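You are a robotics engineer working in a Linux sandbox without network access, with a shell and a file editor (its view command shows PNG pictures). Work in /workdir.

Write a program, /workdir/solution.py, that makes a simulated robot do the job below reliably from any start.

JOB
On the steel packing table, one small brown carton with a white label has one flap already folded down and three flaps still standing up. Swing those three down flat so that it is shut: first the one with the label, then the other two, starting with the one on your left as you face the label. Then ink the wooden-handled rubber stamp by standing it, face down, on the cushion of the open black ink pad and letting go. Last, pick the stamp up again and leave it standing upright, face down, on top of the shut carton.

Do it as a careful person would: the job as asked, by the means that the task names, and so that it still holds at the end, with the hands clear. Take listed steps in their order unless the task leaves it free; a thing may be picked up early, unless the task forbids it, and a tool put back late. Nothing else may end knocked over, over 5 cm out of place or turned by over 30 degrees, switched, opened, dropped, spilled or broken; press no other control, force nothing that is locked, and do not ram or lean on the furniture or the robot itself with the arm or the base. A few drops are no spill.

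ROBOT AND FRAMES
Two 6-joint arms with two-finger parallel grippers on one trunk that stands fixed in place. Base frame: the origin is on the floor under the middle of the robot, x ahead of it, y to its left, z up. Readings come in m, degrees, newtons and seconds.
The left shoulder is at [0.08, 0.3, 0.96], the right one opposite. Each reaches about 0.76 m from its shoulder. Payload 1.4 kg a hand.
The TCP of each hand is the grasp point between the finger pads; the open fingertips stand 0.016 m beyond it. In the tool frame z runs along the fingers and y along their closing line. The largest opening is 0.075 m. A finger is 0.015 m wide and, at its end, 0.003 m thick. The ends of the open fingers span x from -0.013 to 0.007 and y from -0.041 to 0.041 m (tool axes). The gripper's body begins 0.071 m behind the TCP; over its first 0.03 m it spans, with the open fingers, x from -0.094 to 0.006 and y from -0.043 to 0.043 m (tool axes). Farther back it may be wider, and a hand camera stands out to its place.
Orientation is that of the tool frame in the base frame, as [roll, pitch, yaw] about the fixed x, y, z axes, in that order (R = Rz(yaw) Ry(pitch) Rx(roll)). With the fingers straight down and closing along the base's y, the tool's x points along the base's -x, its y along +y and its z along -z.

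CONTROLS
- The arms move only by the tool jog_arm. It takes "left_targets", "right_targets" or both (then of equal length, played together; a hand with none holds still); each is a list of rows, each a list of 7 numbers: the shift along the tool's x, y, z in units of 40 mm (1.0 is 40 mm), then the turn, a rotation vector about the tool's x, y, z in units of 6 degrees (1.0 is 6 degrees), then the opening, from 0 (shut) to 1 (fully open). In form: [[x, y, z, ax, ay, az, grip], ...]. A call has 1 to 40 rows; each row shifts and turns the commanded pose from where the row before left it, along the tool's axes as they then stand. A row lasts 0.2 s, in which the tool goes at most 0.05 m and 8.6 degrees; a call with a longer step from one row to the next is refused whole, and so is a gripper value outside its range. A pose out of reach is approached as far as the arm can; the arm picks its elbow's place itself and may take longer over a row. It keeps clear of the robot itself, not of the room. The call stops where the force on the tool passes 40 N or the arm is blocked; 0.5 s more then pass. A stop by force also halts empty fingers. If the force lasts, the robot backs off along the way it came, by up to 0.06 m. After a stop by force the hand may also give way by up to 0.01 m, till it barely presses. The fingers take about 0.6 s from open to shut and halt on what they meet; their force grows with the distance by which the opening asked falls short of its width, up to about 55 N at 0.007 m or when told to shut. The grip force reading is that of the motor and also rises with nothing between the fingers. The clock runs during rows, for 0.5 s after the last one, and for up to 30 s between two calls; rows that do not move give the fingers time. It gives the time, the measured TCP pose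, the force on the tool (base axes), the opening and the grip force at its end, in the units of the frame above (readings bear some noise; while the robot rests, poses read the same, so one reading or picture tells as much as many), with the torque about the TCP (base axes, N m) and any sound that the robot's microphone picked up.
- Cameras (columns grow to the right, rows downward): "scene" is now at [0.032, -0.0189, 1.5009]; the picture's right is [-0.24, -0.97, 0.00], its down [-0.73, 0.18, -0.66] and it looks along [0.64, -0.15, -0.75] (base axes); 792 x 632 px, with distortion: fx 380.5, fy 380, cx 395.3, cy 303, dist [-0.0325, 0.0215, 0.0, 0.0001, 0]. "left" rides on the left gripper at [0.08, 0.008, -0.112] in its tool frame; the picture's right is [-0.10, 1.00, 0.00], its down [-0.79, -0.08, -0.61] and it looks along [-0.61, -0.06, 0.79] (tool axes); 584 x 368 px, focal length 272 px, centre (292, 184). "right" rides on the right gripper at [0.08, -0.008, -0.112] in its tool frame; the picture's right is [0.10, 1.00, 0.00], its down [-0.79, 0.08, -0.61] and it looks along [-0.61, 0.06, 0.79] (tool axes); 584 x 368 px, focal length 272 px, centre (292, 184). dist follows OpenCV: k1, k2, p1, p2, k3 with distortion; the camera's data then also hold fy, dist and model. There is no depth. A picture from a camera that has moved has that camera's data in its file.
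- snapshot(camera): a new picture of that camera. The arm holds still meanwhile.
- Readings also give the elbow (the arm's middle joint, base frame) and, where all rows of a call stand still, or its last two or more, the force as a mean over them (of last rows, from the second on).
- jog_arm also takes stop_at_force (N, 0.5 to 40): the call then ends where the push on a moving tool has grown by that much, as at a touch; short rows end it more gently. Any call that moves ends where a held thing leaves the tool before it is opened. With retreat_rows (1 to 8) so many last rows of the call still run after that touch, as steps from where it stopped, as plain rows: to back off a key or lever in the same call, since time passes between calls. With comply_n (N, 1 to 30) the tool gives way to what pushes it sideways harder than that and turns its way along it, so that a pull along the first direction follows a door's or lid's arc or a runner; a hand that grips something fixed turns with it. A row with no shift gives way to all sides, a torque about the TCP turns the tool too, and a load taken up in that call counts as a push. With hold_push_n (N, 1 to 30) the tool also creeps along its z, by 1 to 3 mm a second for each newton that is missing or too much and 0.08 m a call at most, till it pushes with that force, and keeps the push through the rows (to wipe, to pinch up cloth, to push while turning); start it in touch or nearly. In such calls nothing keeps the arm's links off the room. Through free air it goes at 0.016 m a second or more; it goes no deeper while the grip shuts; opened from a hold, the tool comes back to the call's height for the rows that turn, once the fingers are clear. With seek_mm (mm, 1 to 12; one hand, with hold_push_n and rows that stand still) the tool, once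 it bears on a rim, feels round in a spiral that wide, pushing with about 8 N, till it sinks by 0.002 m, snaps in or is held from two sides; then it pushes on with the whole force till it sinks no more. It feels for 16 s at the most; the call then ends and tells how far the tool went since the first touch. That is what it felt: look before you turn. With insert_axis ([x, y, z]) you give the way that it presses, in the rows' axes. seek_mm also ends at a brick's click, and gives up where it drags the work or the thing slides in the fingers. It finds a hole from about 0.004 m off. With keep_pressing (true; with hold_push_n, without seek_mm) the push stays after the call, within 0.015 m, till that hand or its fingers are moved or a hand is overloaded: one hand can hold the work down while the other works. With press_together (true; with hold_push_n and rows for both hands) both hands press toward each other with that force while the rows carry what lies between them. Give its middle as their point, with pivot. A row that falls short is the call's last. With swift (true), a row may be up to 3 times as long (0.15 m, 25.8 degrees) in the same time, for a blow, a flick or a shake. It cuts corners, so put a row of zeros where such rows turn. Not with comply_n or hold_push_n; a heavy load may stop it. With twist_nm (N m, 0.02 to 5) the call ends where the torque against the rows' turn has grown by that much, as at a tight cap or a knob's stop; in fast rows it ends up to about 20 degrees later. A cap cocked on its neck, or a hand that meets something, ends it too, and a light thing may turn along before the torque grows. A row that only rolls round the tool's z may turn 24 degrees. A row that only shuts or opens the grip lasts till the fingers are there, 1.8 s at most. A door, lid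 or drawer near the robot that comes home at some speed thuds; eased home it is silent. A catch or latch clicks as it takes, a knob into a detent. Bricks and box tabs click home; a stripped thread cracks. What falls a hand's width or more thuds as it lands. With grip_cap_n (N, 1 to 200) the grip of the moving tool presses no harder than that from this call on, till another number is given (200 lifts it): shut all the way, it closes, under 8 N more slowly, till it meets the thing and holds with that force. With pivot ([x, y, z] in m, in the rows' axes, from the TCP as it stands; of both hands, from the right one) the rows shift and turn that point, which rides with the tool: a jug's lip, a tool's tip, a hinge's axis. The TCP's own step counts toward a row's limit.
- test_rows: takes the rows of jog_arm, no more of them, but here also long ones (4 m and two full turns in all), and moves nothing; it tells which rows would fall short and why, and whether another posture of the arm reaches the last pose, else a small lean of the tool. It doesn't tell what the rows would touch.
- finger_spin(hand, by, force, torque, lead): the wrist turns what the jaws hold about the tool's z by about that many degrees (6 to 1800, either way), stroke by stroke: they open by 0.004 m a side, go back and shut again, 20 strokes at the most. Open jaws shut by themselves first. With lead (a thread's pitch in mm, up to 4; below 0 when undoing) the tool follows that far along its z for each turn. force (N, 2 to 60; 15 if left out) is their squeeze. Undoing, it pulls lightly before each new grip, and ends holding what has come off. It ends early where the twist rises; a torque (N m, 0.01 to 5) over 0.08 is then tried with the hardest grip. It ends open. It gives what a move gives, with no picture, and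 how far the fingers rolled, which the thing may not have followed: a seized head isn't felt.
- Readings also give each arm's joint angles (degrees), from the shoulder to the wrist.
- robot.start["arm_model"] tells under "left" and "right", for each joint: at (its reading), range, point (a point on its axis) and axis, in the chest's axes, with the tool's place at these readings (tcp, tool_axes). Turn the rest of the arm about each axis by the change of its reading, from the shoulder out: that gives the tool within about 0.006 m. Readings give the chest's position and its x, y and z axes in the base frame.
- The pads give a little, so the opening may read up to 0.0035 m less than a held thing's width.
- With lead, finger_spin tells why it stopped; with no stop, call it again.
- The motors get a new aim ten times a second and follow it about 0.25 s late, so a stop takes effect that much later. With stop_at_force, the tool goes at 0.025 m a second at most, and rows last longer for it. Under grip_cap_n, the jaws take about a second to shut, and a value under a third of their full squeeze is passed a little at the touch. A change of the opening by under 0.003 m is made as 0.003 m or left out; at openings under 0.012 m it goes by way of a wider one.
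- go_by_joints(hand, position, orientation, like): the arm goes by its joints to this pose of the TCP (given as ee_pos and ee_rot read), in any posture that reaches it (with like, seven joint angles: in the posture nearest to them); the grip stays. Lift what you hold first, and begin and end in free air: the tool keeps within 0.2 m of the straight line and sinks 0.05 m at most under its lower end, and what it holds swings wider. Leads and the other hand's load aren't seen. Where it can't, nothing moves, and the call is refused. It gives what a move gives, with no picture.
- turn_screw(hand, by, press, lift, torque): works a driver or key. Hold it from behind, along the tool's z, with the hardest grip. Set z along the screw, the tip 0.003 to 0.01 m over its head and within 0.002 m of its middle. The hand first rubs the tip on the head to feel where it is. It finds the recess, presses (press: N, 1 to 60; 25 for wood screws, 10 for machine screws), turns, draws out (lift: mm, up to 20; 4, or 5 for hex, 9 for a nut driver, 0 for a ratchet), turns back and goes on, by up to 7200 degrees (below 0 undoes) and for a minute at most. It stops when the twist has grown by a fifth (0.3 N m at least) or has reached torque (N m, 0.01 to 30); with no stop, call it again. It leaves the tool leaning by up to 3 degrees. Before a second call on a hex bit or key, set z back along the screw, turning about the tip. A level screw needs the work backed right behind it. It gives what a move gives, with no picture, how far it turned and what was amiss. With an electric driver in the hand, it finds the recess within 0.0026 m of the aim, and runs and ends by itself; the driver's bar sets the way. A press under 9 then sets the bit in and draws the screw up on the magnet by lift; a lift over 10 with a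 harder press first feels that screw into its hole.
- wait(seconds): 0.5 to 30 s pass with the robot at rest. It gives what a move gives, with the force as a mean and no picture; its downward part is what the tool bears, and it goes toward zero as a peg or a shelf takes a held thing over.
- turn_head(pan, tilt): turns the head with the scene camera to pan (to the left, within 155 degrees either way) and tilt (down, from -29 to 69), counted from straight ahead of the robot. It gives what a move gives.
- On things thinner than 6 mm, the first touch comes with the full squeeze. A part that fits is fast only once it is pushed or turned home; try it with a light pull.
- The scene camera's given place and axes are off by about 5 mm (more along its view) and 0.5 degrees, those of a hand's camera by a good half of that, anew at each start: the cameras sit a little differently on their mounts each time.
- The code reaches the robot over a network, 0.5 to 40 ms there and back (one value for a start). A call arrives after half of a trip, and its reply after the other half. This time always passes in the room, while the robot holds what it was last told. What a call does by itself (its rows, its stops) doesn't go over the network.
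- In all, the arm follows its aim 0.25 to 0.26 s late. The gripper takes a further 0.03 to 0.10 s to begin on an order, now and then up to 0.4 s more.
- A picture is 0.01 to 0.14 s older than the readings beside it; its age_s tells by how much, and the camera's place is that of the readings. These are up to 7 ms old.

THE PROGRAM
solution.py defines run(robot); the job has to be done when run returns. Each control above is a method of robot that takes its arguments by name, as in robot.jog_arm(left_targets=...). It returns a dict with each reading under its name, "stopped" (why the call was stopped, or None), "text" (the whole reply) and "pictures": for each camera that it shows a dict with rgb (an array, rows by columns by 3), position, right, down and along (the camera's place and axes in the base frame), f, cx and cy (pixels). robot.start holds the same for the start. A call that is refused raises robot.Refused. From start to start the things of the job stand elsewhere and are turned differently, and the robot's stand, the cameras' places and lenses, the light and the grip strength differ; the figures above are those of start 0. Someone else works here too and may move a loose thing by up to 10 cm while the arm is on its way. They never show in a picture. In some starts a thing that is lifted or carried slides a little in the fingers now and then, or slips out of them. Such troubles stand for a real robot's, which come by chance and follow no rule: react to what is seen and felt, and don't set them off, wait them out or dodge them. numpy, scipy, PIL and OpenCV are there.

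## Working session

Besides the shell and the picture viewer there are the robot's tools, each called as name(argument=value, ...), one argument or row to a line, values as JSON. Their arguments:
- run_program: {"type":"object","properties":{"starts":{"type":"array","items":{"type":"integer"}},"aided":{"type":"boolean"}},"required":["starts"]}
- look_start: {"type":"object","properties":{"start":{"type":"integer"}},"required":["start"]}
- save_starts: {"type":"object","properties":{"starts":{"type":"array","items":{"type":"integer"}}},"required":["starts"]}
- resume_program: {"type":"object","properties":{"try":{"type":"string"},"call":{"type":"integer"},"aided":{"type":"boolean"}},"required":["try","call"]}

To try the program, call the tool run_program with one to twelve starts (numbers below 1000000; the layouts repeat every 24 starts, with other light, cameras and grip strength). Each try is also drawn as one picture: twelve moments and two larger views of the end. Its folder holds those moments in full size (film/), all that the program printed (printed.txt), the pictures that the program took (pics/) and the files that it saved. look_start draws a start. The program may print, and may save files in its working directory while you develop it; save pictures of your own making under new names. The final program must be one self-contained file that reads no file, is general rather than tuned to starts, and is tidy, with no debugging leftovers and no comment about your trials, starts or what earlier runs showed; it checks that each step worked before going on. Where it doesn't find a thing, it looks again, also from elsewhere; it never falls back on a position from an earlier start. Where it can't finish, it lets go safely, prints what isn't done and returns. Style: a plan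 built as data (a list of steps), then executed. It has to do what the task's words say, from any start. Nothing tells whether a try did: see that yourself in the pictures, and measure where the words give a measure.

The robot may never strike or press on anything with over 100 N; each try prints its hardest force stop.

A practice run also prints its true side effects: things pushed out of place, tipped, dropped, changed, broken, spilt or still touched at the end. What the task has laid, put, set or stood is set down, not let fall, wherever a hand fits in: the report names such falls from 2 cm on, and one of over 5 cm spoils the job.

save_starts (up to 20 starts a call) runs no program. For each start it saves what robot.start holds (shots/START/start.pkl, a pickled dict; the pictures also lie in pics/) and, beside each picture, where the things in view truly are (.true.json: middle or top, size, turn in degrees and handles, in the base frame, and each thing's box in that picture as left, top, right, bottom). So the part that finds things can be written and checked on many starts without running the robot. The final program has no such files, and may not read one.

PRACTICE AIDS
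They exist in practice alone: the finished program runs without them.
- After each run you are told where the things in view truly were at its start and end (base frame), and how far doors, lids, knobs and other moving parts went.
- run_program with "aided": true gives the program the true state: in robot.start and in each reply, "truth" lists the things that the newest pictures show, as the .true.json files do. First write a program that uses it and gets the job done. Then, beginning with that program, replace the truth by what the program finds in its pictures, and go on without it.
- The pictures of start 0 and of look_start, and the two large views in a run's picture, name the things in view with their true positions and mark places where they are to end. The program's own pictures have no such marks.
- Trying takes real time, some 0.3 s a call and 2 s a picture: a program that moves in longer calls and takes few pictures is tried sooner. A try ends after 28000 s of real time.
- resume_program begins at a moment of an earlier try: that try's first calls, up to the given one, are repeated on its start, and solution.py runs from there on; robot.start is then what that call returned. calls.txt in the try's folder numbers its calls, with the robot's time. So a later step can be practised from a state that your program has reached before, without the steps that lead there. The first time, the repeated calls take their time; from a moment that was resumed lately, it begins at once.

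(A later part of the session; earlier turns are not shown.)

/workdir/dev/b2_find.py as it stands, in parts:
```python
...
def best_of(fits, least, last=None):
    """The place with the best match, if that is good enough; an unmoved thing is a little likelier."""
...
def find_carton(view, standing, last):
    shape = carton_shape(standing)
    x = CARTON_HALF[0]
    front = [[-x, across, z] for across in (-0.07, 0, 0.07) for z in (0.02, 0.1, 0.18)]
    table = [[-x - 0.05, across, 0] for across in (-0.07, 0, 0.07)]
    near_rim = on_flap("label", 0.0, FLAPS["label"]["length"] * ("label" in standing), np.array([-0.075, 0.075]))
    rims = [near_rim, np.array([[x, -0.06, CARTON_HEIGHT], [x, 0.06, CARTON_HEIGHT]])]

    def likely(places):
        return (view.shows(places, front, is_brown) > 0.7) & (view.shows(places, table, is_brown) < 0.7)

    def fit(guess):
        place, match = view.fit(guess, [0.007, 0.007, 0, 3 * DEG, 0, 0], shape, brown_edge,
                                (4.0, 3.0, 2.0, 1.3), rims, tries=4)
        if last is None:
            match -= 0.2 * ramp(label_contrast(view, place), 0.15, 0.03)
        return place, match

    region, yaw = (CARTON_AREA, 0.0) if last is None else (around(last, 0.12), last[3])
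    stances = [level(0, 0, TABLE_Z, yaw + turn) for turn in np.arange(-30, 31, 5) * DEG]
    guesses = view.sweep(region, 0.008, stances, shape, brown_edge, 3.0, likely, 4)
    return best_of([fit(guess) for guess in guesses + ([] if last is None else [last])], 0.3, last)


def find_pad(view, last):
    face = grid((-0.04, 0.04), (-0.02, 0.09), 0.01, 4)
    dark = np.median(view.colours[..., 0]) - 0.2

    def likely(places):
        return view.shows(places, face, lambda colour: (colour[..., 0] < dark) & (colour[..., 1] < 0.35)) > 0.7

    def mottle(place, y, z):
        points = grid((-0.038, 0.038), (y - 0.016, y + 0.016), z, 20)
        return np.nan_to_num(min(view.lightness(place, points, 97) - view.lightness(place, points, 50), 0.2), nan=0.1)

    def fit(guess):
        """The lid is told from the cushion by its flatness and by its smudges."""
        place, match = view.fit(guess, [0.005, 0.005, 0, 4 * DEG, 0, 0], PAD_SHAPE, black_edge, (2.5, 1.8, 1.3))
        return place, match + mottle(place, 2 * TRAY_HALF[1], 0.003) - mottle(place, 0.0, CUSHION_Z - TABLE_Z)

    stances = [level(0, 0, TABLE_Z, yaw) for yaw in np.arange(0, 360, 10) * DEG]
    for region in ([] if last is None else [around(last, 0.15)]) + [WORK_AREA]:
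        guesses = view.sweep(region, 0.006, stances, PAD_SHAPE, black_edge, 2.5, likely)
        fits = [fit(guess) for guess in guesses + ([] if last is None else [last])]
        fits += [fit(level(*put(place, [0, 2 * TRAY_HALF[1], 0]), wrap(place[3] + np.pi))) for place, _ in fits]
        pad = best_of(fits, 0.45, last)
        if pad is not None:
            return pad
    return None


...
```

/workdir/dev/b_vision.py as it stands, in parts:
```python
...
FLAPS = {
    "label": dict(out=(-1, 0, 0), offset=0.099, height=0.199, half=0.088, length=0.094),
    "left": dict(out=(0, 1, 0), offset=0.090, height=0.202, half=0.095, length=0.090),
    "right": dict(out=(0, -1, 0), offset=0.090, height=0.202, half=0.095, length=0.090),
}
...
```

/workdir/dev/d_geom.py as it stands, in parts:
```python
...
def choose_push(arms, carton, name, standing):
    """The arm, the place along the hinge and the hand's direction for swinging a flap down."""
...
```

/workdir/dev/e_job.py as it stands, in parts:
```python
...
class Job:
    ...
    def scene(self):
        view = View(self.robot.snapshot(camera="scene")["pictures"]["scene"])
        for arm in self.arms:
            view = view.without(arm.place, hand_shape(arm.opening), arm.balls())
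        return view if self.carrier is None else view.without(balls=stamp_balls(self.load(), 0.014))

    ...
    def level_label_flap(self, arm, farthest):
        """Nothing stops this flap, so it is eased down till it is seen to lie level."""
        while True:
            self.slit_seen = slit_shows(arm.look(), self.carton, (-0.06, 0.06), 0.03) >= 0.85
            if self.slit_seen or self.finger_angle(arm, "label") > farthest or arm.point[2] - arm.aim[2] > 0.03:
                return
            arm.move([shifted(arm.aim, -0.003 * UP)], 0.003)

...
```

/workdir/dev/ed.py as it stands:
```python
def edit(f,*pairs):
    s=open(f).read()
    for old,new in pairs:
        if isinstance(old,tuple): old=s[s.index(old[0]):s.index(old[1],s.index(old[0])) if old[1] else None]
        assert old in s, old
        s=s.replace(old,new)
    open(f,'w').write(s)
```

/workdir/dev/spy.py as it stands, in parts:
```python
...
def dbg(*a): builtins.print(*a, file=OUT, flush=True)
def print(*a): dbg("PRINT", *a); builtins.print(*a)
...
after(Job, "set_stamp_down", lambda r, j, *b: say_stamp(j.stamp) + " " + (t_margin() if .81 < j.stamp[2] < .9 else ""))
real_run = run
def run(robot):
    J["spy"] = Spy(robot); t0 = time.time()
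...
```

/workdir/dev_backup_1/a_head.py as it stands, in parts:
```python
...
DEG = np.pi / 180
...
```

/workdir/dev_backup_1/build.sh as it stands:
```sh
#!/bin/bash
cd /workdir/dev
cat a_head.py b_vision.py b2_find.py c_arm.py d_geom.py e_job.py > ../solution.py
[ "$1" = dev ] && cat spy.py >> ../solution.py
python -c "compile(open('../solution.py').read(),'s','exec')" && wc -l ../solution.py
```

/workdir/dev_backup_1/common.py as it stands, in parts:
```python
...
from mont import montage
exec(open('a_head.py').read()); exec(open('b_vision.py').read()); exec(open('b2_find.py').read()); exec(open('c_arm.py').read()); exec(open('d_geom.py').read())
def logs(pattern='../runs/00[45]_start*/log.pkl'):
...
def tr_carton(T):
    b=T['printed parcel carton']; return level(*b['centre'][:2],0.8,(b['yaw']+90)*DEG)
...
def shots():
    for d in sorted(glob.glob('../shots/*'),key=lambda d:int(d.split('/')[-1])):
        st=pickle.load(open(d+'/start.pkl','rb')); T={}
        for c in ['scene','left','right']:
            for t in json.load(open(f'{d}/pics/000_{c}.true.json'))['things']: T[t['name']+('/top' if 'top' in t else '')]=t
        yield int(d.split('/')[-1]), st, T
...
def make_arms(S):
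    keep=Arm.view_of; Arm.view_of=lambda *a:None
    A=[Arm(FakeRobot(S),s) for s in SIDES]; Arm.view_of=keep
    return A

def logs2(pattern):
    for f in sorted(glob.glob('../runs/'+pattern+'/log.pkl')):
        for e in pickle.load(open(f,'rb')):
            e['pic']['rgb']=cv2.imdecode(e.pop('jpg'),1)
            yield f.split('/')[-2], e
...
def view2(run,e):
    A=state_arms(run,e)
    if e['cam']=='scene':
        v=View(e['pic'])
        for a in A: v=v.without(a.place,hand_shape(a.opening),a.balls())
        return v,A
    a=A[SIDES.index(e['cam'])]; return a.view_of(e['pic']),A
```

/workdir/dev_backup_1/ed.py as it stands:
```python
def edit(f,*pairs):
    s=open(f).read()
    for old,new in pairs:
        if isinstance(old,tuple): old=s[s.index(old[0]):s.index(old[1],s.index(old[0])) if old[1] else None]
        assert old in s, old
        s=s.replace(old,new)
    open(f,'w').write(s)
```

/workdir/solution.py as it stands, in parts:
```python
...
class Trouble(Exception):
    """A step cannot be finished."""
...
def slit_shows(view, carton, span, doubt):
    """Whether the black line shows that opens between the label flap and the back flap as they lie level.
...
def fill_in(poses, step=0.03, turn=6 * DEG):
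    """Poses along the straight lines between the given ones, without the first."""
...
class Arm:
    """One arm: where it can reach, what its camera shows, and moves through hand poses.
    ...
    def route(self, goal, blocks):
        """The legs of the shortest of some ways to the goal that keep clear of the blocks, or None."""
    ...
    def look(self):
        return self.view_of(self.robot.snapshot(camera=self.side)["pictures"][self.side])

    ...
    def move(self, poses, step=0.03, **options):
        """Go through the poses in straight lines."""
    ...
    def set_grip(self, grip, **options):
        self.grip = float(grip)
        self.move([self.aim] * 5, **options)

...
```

View /workdir/pics/x.png

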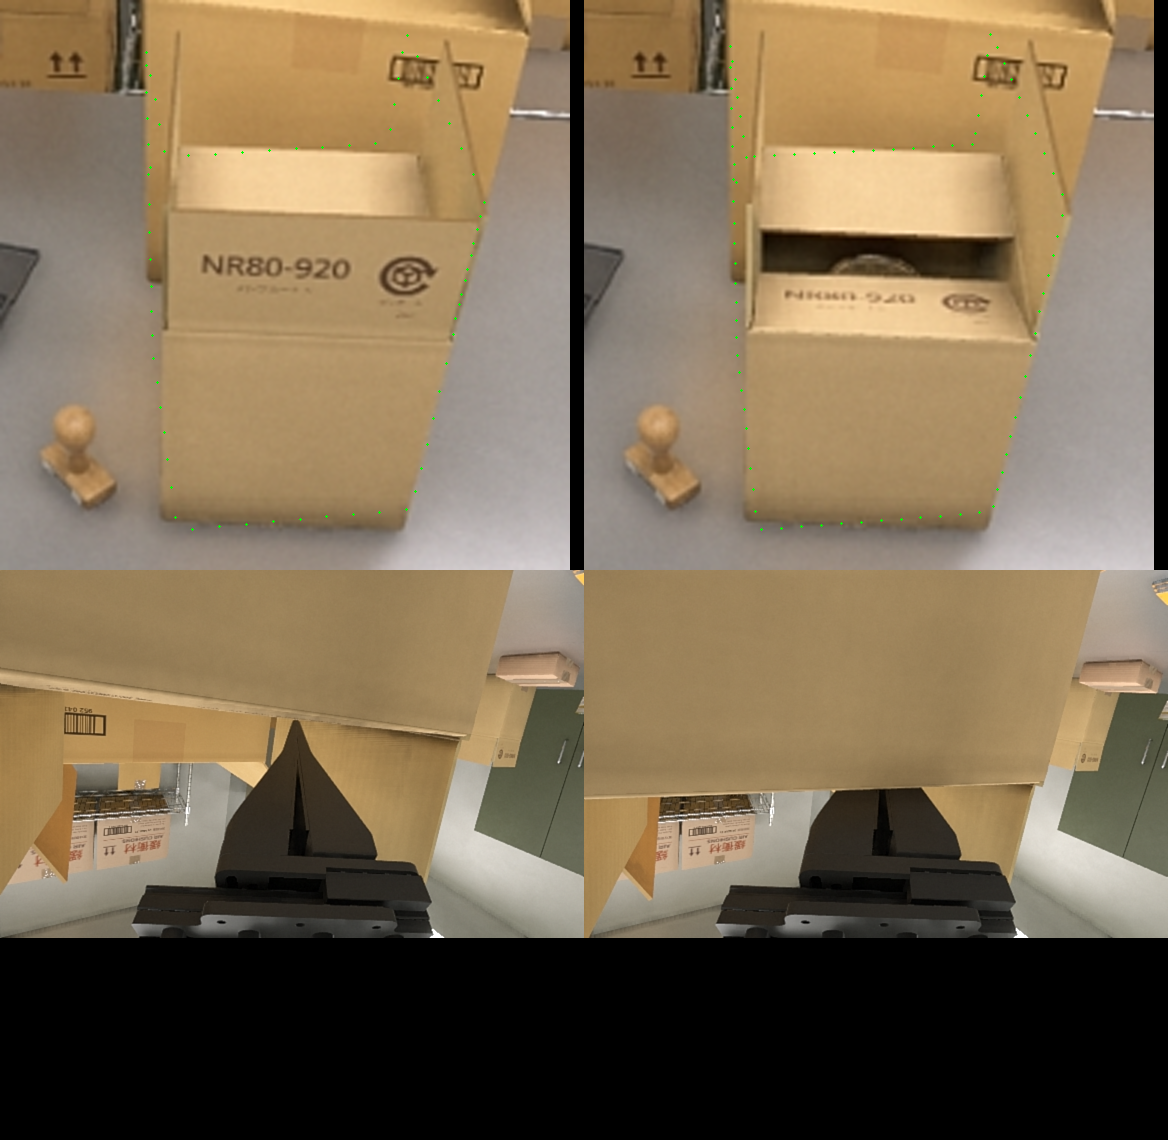

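```bash
cd /workdir/dev; python - <<'E'
from ed import edit
edit('b2_find.py',
('''    return best_of([fit(guess) for guess in guesses + ([] if last is None else [last])], 0.3, last)
''','''    fits = [fit(guess) for guess in guesses + ([] if last is None else [last])]
    if fits:
        best = max(fits, key=lambda fit: fit[1])[0]
        fits += [fit(best + [0, 0, 0, turn * DEG, 0, 0]) for turn in (-12, -6, 6, 12)]
    return best_of(fits, 0.3, last)
'''))
E
cat > t_l.py <<'E'
from common import *
for n,S,T in shots():
    if n>=24: continue
    A=make_arms(S); c=tr_carton(T); a,p=choose_push(A,c,'label',list(FLAPS))
    print(n,c[:2],a.side[0],'%.0f %.0f %.0f'%(p[0]*1000,p[1]/DEG,p[2]/DEG),end=' | ')
print()
for run,e in logs2('014_start7202'):
    if e['call'] in (6,66):
        v,A=view2('x_start7202',e); st=['label','left','right'] if e['call']==6 else ['left','right']
        print(find_carton(v,st,None if e['call']==6 else np.array([0.664,-0.015,0.8,0.202,0,0])).round(3))
E
python t_l.py; ls ../shots | wc -l
```

```text
0 [ 0.516 -0.283] r 0 2 45 | 1 [0.616 0.091] l 15 -13 45 | 2 [ 0.656 -0.035] r -15 17 55 | 3 [0.566 0.155] l 15 -19 45 | 4 [ 0.566 -0.182] r -15 16 45 | 5 [0.566 0.066] l 30 -29 45 | 6 [0.583 0.015] r -30 35 50 | 7 [0.566 0.076] l 15 -27 40 | 8 [0.616 0.024] r -30 34 55 | 9 [ 0.566 -0.039] r -15 30 40 | 10 [ 0.566 -0.193] r -15 14 45 | 11 [ 0.566 -0.094] r -15 25 45 | 12 [ 0.616 -0.002] r -30 32 55 | 13 [0.566 0.032] l 30 -32 45 | 14 [ 0.516 -0.201] r -15 15 45 | 15 [ 0.516 -0.136] r -15 23 45 | 16 [ 0.516 -0.147] r -15 22 45 | 17 [0.566 0.098] l 15 -25 40 | 18 [ 0.616 -0.035] r -30 30 50 | 19 [ 0.572 -0.134] r -15 21 45 | 20 [0.616 0.052] l 30 -28 50 | 21 [0.566 0.173] l 15 -17 45 | 22 [0.566 0.139] l 15 -21 45 | 23 [ 0.566 -0.169] r -15 17 45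 | 
[ 0.663 -0.024  0.8    0.035  0.     0.   ]
[ 0.661 -0.024  0.8    0.031  0.     0.   ]
24
```

```bash
cd /workdir/dev; python - <<'E'
from ed import edit
edit('e_job.py',
('''            self.slit_seen = slit_shows(arm.look(), self.carton, (-0.06, 0.06), 0.03) >= 0.85
''','''            self.slit_seen = slit_shows(arm.look(), self.carton, (-0.06, 0.06), 0.03) >= 0.85
            self.scene()
'''))
edit('spy.py',
('''real_run = run
''','''DROPS = []
real_travel = Arm.travel
def dropping_travel(arm, goal, blocks, watch=lambda: None):
    job = J["job"]
    if arm.load and DROPS and (goal[2] > 1.0) == DROPS[0] and not np.allclose(goal, job.pickup):
        DROPS.pop(0)
        rng = np.random.default_rng(int(abs(job.carton[1]) * 1e6))
        path = fill_in(sum(arm.route(goal, blocks), [arm.aim]), 0.02); k = int(rng.uniform(0.15, 0.95) * (len(path) - 3))
        rows = path[:k + 1]; arm.move(rows, 0.021)
        dbg("  DEV DROP at", arm.point.round(3))
        arm.grip = 1.0; arm.move(path[k + 1:k + 4], 0.021); arm.set_grip(0.0)
        raise Trouble("dev drop")
    return real_travel(arm, goal, blocks, watch)
Arm.travel = dropping_travel
real_run = run
'''))
E
./build.sh dev; echo 'DROPS += [True]' >> ../solution.py
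```

```text
1479 ../solution.py
```

run_program(
  starts=[2,8,12,21,0,16],
  aided=true,
)

```text
start 2: the program ran to its end; ended at 454 s after 145 calls; force stops 0; side effects: stamp tipped; stamp was dropped, not set down; picture: runs/015_start2/film.png
truly, at the start (base frame, m): printed parcel carton front flap middle [0.558, -0.039, 1.048], turned to -1.7 degrees (shut 90.0, open -10.0); printed parcel carton left flap middle [0.652, 0.053, 1.049], turned to -0.0 degrees (shut 90.0, open -10.0); printed parcel carton right flap middle [0.66, -0.124, 1.049], turned to -1.0 degrees (shut 90.0, open -10.0); rubber stamp middle [0.591, 0.118, 0.839], turned -137.0 degrees; ink pad top [0.753, 0.263, 0.814], turned -101.0 degrees; printed parcel carton middle [0.656, -0.035, 0.901], turned -88.0 degrees; snack catalogue middle [0.544, 0.429, 0.802], turned -85.0 degrees; snack catalogue middle [0.544, 0.432, 0.807], turned -87.0 degrees; snack catalogue middle [0.544, 0.435, 0.811], turned -88.0 degrees; long parcel carton left flap middle [0.532, -0.614, 1.049], turned to 1.4 degrees (shut 90.0, open -10.0); ink pad middle [0.789, 0.256, 0.808], turned -101.0 degrees; long parcel carton middle [0.539, -0.701, 0.901], turned -85.0 degrees; printed parcel carton back flap middle [0.703, -0.033, 0.999], turned to 90.0 degrees (shut 90.0, open -10.0)
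truly, at the end (base frame, m): printed parcel carton front flap middle [0.609, -0.037, 0.997], turned to 92.5 degrees (shut 90.0, open -10.0); printed parcel carton left flap middle [0.654, 0.006, 1.002], turned to 90.2 degrees (shut 90.0, open -10.0); printed parcel carton right flap middle [0.658, -0.076, 1.003], turned to 88.2 degrees (shut 90.0, open -10.0); rubber stamp middle [0.551, 0.22, 0.816], turned -116.0 degrees; ink pad top [0.753, 0.263, 0.814], turned -101.0 degrees; printed parcel carton middle [0.656, -0.035, 0.901], turned -88.0 degrees; long parcel carton front flap middle [0.429, -0.71, 1.047], turned to -10.0 degrees (shut 90.0, open -10.0); long parcel carton left flap middle [0.532, -0.614, 1.049], turned to 1.4 degrees (shut 90.0, open -10.0); long parcel carton middle [0.539, -0.701, 0.901], turned -85.0 degrees; chocolate bar middle [0.48, 0.79, 0.807], turned 0.0 degrees; snack catalogue middle [0.544, 0.435, 0.811], turned -88.0 degrees; snack catalogue middle [0.544, 0.432, 0.807], turned -87.0 degrees; snack catalogue middle [0.544, 0.429, 0.802], turned -85.0 degrees
truly, parts that move: printed parcel carton front flap turns from 90 (shut) to -10 (open) degrees: -1.7 at the start, -1.7 to 92.5 on the way, 92.5 at the end; printed parcel carton left flap turns from 90 (shut) to -10 (open) degrees: -0 at the start, -0 to 90.2 on the way, 90.2 at the end; printed parcel carton right flap turns from 90 (shut) to -10 (open) degrees: -1 at the start, -1 to 88.2 on the way, 88.2 at the end; long parcel carton left flap turns from 90 (shut) to -10 (open) degrees: 1.4 at the start, 1.4 to 1.4 on the way, 1.4 at the end; printed parcel carton back flap turns from 90 (shut) to -10 (open) degrees: 90 at the start, 90 to 90.2 on the way, 90.2 at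 the end; rice cracker case front flap turns from 90 (shut) to -10 (open) degrees: 97.2 at the start, 97.2 to 97.2 on the way, 97.2 at the end; rice cracker case right flap turns from 90 (shut) to -10 (open) degrees: 26.9 at the start, 26.9 to 26.9 on the way, 26.9 at the end; rice cracker case left flap turns from 90 (shut) to -10 (open) degrees: -43.9 at the start, -43.9 to -43.9 on the way, -43.9 at the end
stand the stamp on the carton: the stamp seems to have moved
stand the stamp on the carton: dev drop
stand the stamp on the carton: no hand can take the stamp
stand the stamp on the carton: no hand can take the stamp
stand the stamp on the carton: no hand can take the stamp
stand the stamp on the carton: no hand can take the stamp
stand the stamp on the carton: no hand can take the stamp
stand the stamp on the carton: no hand can take the stamp
Not done: stand the stamp on the carton

start 8: the program ran to its end; ended at 447 s after 231 calls; force stops 0; side effects: none; picture: runs/015_start8/film.png
truly, at the start (base frame, m): printed parcel carton front flap middle [0.518, 0.02, 1.048], turned to -1.7 degrees (shut 90.0, open -10.0); printed parcel carton left flap middle [0.612, 0.112, 1.049], turned to -0.0 degrees (shut 90.0, open -10.0); printed parcel carton right flap middle [0.62, -0.065, 1.049], turned to -1.0 degrees (shut 90.0, open -10.0); rubber stamp middle [0.533, 0.32, 0.839], turned 53.0 degrees; ink pad top [0.755, 0.303, 0.814], turned -110.0 degrees; printed parcel carton middle [0.616, 0.024, 0.901], turned -88.0 degrees; snack catalogue middle [0.504, 0.488, 0.802], turned -85.0 degrees; snack catalogue middle [0.504, 0.491, 0.807], turned -87.0 degrees; snack catalogue middle [0.504, 0.494, 0.811], turned -88.0 degrees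; ink pad middle [0.789, 0.291, 0.808], turned -110.0 degrees; printed parcel carton back flap middle [0.663, 0.026, 0.999], turned to 90.0 degrees (shut 90.0, open -10.0); long parcel carton left flap middle [0.582, -0.664, 1.049], turned to 1.4 degrees (shut 90.0, open -10.0)
truly, at the end (base frame, m): printed parcel carton front flap middle [0.569, 0.022, 0.997], turned to 91.9 degrees (shut 90.0, open -10.0); printed parcel carton left flap middle [0.614, 0.065, 1.002], turned to 90.2 degrees (shut 90.0, open -10.0); printed parcel carton right flap middle [0.618, -0.017, 1.003], turned to 88.2 degrees (shut 90.0, open -10.0); rubber stamp middle [0.569, 0.072, 1.042], turned -20.0 degrees; ink pad top [0.755, 0.303, 0.814], turned -110.0 degrees; printed parcel carton middle [0.616, 0.024, 0.901], turned -88.0 degrees; snack catalogue middle [0.504, 0.494, 0.811], turned -88.0 degrees; snack catalogue middle [0.504, 0.491, 0.807], turned -87.0 degrees; snack catalogue middle [0.504, 0.488, 0.802], turned -85.0 degrees; long parcel carton front flap middle [0.479, -0.76, 1.047], turned to -10.0 degrees (shut 90.0, open -10.0); long parcel carton left flap middle [0.582, -0.664, 1.049], turned to 1.4 degrees (shut 90.0, open -10.0); chocolate bar middle [0.53, 0.74, 0.807], turned 0.0 degrees
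truly, parts that move: printed parcel carton front flap turns from 90 (shut) to -10 (open) degrees: -1.7 at the start, -1.7 to 91.9 on the way, 91.9 at the end; printed parcel carton left flap turns from 90 (shut) to -10 (open) degrees: -0 at the start, -0 to 90.2 on the way, 90.2 at the end; printed parcel carton right flap turns from 90 (shut) to -10 (open) degrees: -1 at the start, -1 to 88.2 on the way, 88.2 at the end; printed parcel carton back flap turns from 90 (shut) to -10 (open) degrees: 90 at the start, 90 to 90.2 on the way, 90.2 at the end; long parcel carton left flap turns from 90 (shut) to -10 (open) degrees: 1.4 at the start, 1.4 to 1.4 on the way, 1.4 at the end; long parcel carton front flap turns from 90 (shut) to -10 (open) degrees: -10 at the start, -10 to -10 on the way, -10 at the end; rice cracker case front flap turns from 90 (shut) to -10 (open) degrees: 97.2 at the start, 97.2 to 97.2 on the way, 97.2 at the end; half packed parcel carton left flap turns from 90 (shut) to -10 (open) degrees: -6.2 at the start, -6.2 to -6.2 on the way, -6.2 at the end
stand the stamp on the carton: dev drop
stand the stamp on the carton: the check fails
stand the stamp on the carton: the stamp seems to have moved
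The carton is shut and the inked stamp stands on it.

start 12: the program ran to its end; ended at 576 s after 228 calls; force stops 0; side effects: stamp tipped; stamp was dropped, not set down; rubber stamp was let fall 27 cm into its place; picture: runs/015_start12/film.png
truly, at the start (base frame, m): printed parcel carton front flap middle [0.518, -0.006, 1.048], turned to -1.7 degrees (shut 90.0, open -10.0); printed parcel carton left flap middle [0.612, 0.086, 1.049], turned to -0.0 degrees (shut 90.0, open -10.0); printed parcel carton right flap middle [0.62, -0.091, 1.049], turned to -1.0 degrees (shut 90.0, open -10.0); rubber stamp middle [0.467, 0.294, 0.839], turned -6.0 degrees; ink pad top [0.627, 0.175, 0.814], turned -38.0 degrees; printed parcel carton middle [0.616, -0.002, 0.901], turned -88.0 degrees; snack catalogue middle [0.504, 0.462, 0.802], turned -85.0 degrees; snack catalogue middle [0.504, 0.465, 0.807], turned -87.0 degrees; snack catalogue middle [0.504, 0.468, 0.811], turned -88.0 degrees; ink pad middle [0.649, 0.203, 0.808], turned -38.0 degrees; long parcel carton left flap middle [0.582, -0.614, 1.049], turned to 1.4 degrees (shut 90.0, open -10.0); printed parcel carton back flap middle [0.663, 0.0, 0.999], turned to 90.0 degrees (shut 90.0, open -10.0); long parcel carton middle [0.589, -0.701, 0.901], turned -85.0 degrees
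truly, at the end (base frame, m): printed parcel carton front flap middle [0.569, -0.004, 0.996], turned to 93.4 degrees (shut 90.0, open -10.0); printed parcel carton left flap middle [0.614, 0.039, 1.002], turned to 90.2 degrees (shut 90.0, open -10.0); printed parcel carton right flap middle [0.618, -0.043, 1.003], turned to 88.2 degrees (shut 90.0, open -10.0); rubber stamp middle [0.671, 0.138, 0.828], turned -170.0 degrees; ink pad top [0.627, 0.175, 0.814], turned -38.0 degrees; printed parcel carton middle [0.616, -0.002, 0.901], turned -88.0 degrees; long parcel carton front flap middle [0.479, -0.71, 1.047], turned to -10.0 degrees (shut 90.0, open -10.0); snack catalogue middle [0.504, 0.468, 0.811], turned -88.0 degrees; snack catalogue middle [0.504, 0.465, 0.807], turned -87.0 degrees; snack catalogue middle [0.504, 0.462, 0.802], turned -85.0 degrees; long parcel carton left flap middle [0.582, -0.614, 1.049], turned to 1.4 degrees (shut 90.0, open -10.0); long parcel carton middle [0.589, -0.701, 0.901], turned -85.0 degrees
truly, parts that move: printed parcel carton front flap turns from 90 (shut) to -10 (open) degrees: -1.7 at the start, -1.7 to 93.4 on the way, 93.4 at the end; printed parcel carton left flap turns from 90 (shut) to -10 (open) degrees: -0 at the start, -0 to 90.2 on the way, 90.2 at the end; printed parcel carton right flap turns from 90 (shut) to -10 (open) degrees: -1 at the start, -1 to 88.2 on the way, 88.2 at the end; long parcel carton left flap turns from 90 (shut) to -10 (open) degrees: 1.4 at the start, 1.4 to 1.4 on the way, 1.4 at the end; printed parcel carton back flap turns from 90 (shut) to -10 (open) degrees: 90 at the start, 90 to 90.2 on the way, 90.2 at the end; rice cracker case front flap turns from 90 (shut) to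 -10 (open) degrees: 97.2 at the start, 97.2 to 97.2 on the way, 97.2 at the end; long parcel carton front flap turns from 90 (shut) to -10 (open) degrees: -10 at the start, -10 to -10 on the way, -10 at the end
stand the stamp on the carton: dev drop
stand the stamp on the carton: the stamp seems to have moved
stand the stamp on the carton: the stamp is not where it was seen
stand the stamp on the carton: the stamp is not where it was seen
stand the stamp on the carton: the stamp is not where it was seen
stand the stamp on the carton: the stamp is not where it was seen
stand the stamp on the carton: the stamp is not where it was seen
stand the stamp on the carton: the stamp is not where it was seen
Not done: stand the stamp on the carton

start 21: the program ran to its end; ended at 492 s after 252 calls; force stops 0; side effects: none; picture: runs/015_start21/film.png
truly, at the start (base frame, m): printed parcel carton front flap middle [0.468, 0.169, 1.048], turned to -1.7 degrees (shut 90.0, open -10.0); printed parcel carton left flap middle [0.562, 0.261, 1.049], turned to -0.0 degrees (shut 90.0, open -10.0); printed parcel carton right flap middle [0.57, 0.084, 1.049], turned to -1.0 degrees (shut 90.0, open -10.0); rubber stamp middle [0.461, 0.446, 0.839], turned 8.0 degrees; ink pad top [0.624, 0.352, 0.814], turned -29.0 degrees; printed parcel carton middle [0.566, 0.173, 0.901], turned -88.0 degrees; ink pad middle [0.642, 0.384, 0.808], turned -29.0 degrees; printed parcel carton back flap middle [0.613, 0.175, 0.999], turned to 90.0 degrees (shut 90.0, open -10.0); long parcel carton middle [0.539, -0.651, 0.901], turned -85.0 degrees; snack catalogue middle [0.454, 0.638, 0.802], turned -85.0 degrees; snack catalogue middle [0.454, 0.641, 0.807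], turned -87.0 degrees; snack catalogue middle [0.454, 0.644, 0.811], turned -88.0 degrees
truly, at the end (base frame, m): printed parcel carton front flap middle [0.518, 0.171, 0.993], turned to 96.4 degrees (shut 90.0, open -10.0); printed parcel carton left flap middle [0.564, 0.214, 1.002], turned to 90.2 degrees (shut 90.0, open -10.0); printed parcel carton right flap middle [0.568, 0.132, 1.003], turned to 88.2 degrees (shut 90.0, open -10.0); rubber stamp middle [0.566, 0.224, 1.042], turned 175.0 degrees; ink pad top [0.624, 0.352, 0.814], turned -29.0 degrees; printed parcel carton middle [0.566, 0.173, 0.901], turned -88.0 degrees; long parcel carton front flap middle [0.429, -0.66, 1.047], turned to -10.0 degrees (shut 90.0, open -10.0); snack catalogue middle [0.435, 0.644, 0.811], turned -95.0 degrees; snack catalogue middle [0.437, 0.64, 0.807], turned -93.0 degrees; snack catalogue middle [0.438, 0.637, 0.802], turned -91.0 degrees; long parcel carton left flap middle [0.532, -0.564, 1.049], turned to 1.4 degrees (shut 90.0, open -10.0); long parcel carton middle [0.539, -0.651, 0.901], turned -85.0 degrees; chocolate bar middle [0.48, 0.84, 0.807], turned 0.0 degrees
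truly, parts that move: printed parcel carton front flap turns from 90 (shut) to -10 (open) degrees: -1.7 at the start, -1.7 to 96.4 on the way, 96.4 at the end; printed parcel carton left flap turns from 90 (shut) to -10 (open) degrees: -0 at the start, -0 to 90.2 on the way, 90.2 at the end; printed parcel carton right flap turns from 90 (shut) to -10 (open) degrees: -1 at the start, -1 to 88.2 on the way, 88.2 at the end; printed parcel carton back flap turns from 90 (shut) to -10 (open) degrees: 90 at the start, 90 to 90.2 on the way, 90.2 at the end; long parcel carton left flap turns from 90 (shut) to -10 (open) degrees: 1.4 at the start, 1.4 to 1.4 on the way, 1.4 at the end; rice cracker case front flap turns from 90 (shut) to -10 (open) degrees: 97.2 at the start, 97.2 to 97.2 on the way, 97.2 at the end; half packed parcel carton left flap turns from 90 (shut) to -10 (open) degrees: -6.2 at the start, -6.2 to -6.2 on the way, -6.2 at the end; half packed parcel carton front flap turns from 90 (shut) to -10 (open) degrees: -2.2 at the start, -2.2 to -2.2 on the way, -2.2 at the end
stand the stamp on the carton: dev drop
stand the stamp on the carton: the left arm did not get there: stopped in row 2 (left hand): the arm was blocked (hand on something outside); the commanded pose is now the measured one
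stand the stamp on the carton: the check fails
The carton is shut and the inked stamp stands on it.

start 0: the program ran to its end; ended at 711 s after 253 calls; force stops 0; side effects: none; picture: runs/015_start0/film.png
truly, at the start (base frame, m): printed parcel carton front flap middle [0.418, -0.287, 1.048], turned to -1.7 degrees (shut 90.0, open -10.0); printed parcel carton left flap middle [0.512, -0.195, 1.049], turned to -0.0 degrees (shut 90.0, open -10.0); printed parcel carton right flap middle [0.52, -0.372, 1.049], turned to -1.0 degrees (shut 90.0, open -10.0); rubber stamp middle [0.41, -0.118, 0.839], turned -29.0 degrees; ink pad top [0.564, -0.038, 0.814], turned -90.0 degrees; printed parcel carton middle [0.516, -0.283, 0.901], turned -88.0 degrees; snack catalogue middle [0.404, 0.187, 0.811], turned -88.0 degrees; snack catalogue middle [0.404, 0.184, 0.807], turned -87.0 degrees; snack catalogue middle [0.404, 0.181, 0.802], turned -85.0 degrees; long parcel carton left flap middle [0.482, -0.664, 1.049], turned to 1.4 degrees (shut 90.0, open -10.0); long parcel carton front flap middle [0.379, -0.76, 1.047], turned to -10.0 degrees (shut 90.0, open -10.0); printed parcel carton back flap middle [0.563, -0.281, 0.999], turned to 90.0 degrees (shut 90.0, open -10.0); can of sweet red beans middle [0.558, -0.281, 0.861], turned -90.0 degrees; long parcel carton middle [0.489, -0.751, 0.901], turned -85.0 degrees
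truly, at the end (base frame, m): printed parcel carton front flap middle [0.475, -0.29, 0.997], turned to 91.7 degrees (shut 90.0, open -10.0); printed parcel carton left flap middle [0.52, -0.247, 1.002], turned to 90.1 degrees (shut 90.0, open -10.0); printed parcel carton right flap middle [0.524, -0.329, 1.004], turned to 88.1 degrees (shut 90.0, open -10.0); rubber stamp middle [0.394, -0.138, 0.839], turned -155.0 degrees; ink pad top [0.568, -0.038, 0.814], turned -89.0 degrees; printed parcel carton middle [0.522, -0.288, 0.901], turned -88.0 degrees; long parcel carton front flap middle [0.379, -0.76, 1.047], turned to -10.0 degrees (shut 90.0, open -10.0); long parcel carton left flap middle [0.482, -0.664, 1.049], turned to 1.4 degrees (shut 90.0, open -10.0); long parcel carton middle [0.489, -0.751, 0.901], turned -85.0 degrees; chocolate bar middle [0.43, 0.74, 0.807], turned 0.0 degrees; long parcel carton right flap middle [0.497, -0.839, 1.049], turned to 0.0 degrees (shut 90.0, open -10.0); long parcel carton back flap middle [0.598, -0.742, 1.048], turned to -7.0 degrees (shut 90.0, open -10.0); chocolate bar middle [0.43, 0.84, 0.807], turned 0.0 degrees
truly, parts that move: printed parcel carton front flap turns from 90 (shut) to -10 (open) degrees: -1.7 at the start, -1.7 to 91.7 on the way, 91.7 at the end; printed parcel carton left flap turns from 90 (shut) to -10 (open) degrees: -0 at the start, -0 to 90.2 on the way, 90.1 at the end; printed parcel carton right flap turns from 90 (shut) to -10 (open) degrees: -1 at the start, -1 to 88.2 on the way, 88.1 at the end; long parcel carton left flap turns from 90 (shut) to -10 (open) degrees: 1.4 at the start, 1.4 to 1.4 on the way, 1.4 at the end; long parcel carton front flap turns from 90 (shut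) to -10 (open) degrees: -10 at the start, -10 to -10 on the way, -10 at the end; printed parcel carton back flap turns from 90 (shut) to -10 (open) degrees: 90 at the start, 90 to 90.2 on the way, 90.2 at the end; long parcel carton back flap turns from 90 (shut) to -10 (open) degrees: -7 at the start, -7 to -7 on the way, -7 at the end; long parcel carton right flap turns from 90 (shut) to -10 (open) degrees: 0 at the start, 0 to 0 on the way, 0 at the end
stand the stamp on the carton: dev drop
stand the stamp on the carton: the check fails
stand the stamp on the carton: the stamp is not where it was seen
stand the stamp on the carton: the stamp is not where it was seen
stand the stamp on the carton: the stamp is not where it was seen
stand the stamp on the carton: the stamp is not where it was seen
stand the stamp on the carton: the stamp is not where it was seen
stand the stamp on the carton: the carton seems to have moved
Not done: stand the stamp on the carton

start 16: the program ran to its end; ended at 349 s after 186 calls; force stops 0; side effects: none; picture: runs/015_start16/film.png
truly, at the start (base frame, m): printed parcel carton front flap middle [0.418, -0.151, 1.048], turned to -1.7 degrees (shut 90.0, open -10.0); printed parcel carton left flap middle [0.512, -0.059, 1.049], turned to -0.0 degrees (shut 90.0, open -10.0); printed parcel carton right flap middle [0.52, -0.236, 1.049], turned to -1.0 degrees (shut 90.0, open -10.0); rubber stamp middle [0.365, 0.035, 0.839], turned 65.0 degrees; ink pad top [0.564, 0.098, 0.814], turned -90.0 degrees; printed parcel carton middle [0.516, -0.147, 0.901], turned -88.0 degrees; snack catalogue middle [0.404, 0.323, 0.811], turned -88.0 degrees; snack catalogue middle [0.404, 0.32, 0.807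], turned -87.0 degrees; snack catalogue middle [0.404, 0.317, 0.802], turned -85.0 degrees; ink pad middle [0.6, 0.098, 0.808], turned -90.0 degrees; can of sweet red beans middle [0.558, -0.145, 0.861], turned -90.0 degrees; printed parcel carton back flap middle [0.563, -0.145, 0.999], turned to 90.0 degrees (shut 90.0, open -10.0); long parcel carton left flap middle [0.482, -0.564, 1.049], turned to 1.4 degrees (shut 90.0, open -10.0); long parcel carton middle [0.489, -0.651, 0.901], turned -85.0 degrees; long parcel carton front flap middle [0.379, -0.66, 1.047], turned to -10.0 degrees (shut 90.0, open -10.0)
truly, at the end (base frame, m): printed parcel carton front flap middle [0.469, -0.149, 0.996], turned to 92.8 degrees (shut 90.0, open -10.0); printed parcel carton left flap middle [0.514, -0.106, 1.002], turned to 90.2 degrees (shut 90.0, open -10.0); printed parcel carton right flap middle [0.518, -0.188, 1.003], turned to 88.2 degrees (shut 90.0, open -10.0); rubber stamp middle [0.499, -0.096, 1.042], turned 80.0 degrees; ink pad top [0.564, 0.098, 0.814], turned -90.0 degrees; printed parcel carton middle [0.516, -0.147, 0.901], turned -88.0 degrees; long parcel carton front flap middle [0.379, -0.66, 1.047], turned to -10.0 degrees (shut 90.0, open -10.0); long parcel carton left flap middle [0.482, -0.564, 1.049], turned to 1.4 degrees (shut 90.0, open -10.0); long parcel carton middle [0.489, -0.651, 0.901], turned -85.0 degrees; snack catalogue middle [0.404, 0.323, 0.811], turned -88.0 degrees; long parcel carton right flap middle [0.497, -0.739, 1.049], turned to 0.0 degrees (shut 90.0, open -10.0); snack catalogue middle [0.404, 0.32, 0.807], turned -87.0 degrees; snack catalogue middle [0.404, 0.317, 0.802], turned -85.0 degrees; long parcel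 carton back flap middle [0.598, -0.642, 1.048], turned to -7.0 degrees (shut 90.0, open -10.0); chocolate bar middle [0.43, 0.84, 0.807], turned 0.0 degrees
truly, parts that move: printed parcel carton front flap turns from 90 (shut) to -10 (open) degrees: -1.7 at the start, -1.7 to 92.8 on the way, 92.8 at the end; printed parcel carton left flap turns from 90 (shut) to -10 (open) degrees: -0 at the start, -0 to 90.2 on the way, 90.2 at the end; printed parcel carton right flap turns from 90 (shut) to -10 (open) degrees: -1 at the start, -1 to 88.2 on the way, 88.2 at the end; printed parcel carton back flap turns from 90 (shut) to -10 (open) degrees: 90 at the start, 90 to 90.2 on the way, 90.2 at the end; long parcel carton left flap turns from 90 (shut) to -10 (open) degrees: 1.4 at the start, 1.4 to 1.4 on the way, 1.4 at the end; long parcel carton front flap turns from 90 (shut) to -10 (open) degrees: -10 at the start, -10 to -10 on the way, -10 at the end; long parcel carton back flap turns from 90 (shut) to -10 (open) degrees: -7 at the start, -7 to -7 on the way, -7 at the end; long parcel carton right flap turns from 90 (shut) to -10 (open) degrees: 0 at the start, 0 to 0 on the way, 0 at the end
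stand the stamp on the carton: dev drop
The carton is shut and the inked stamp stands on it.
```

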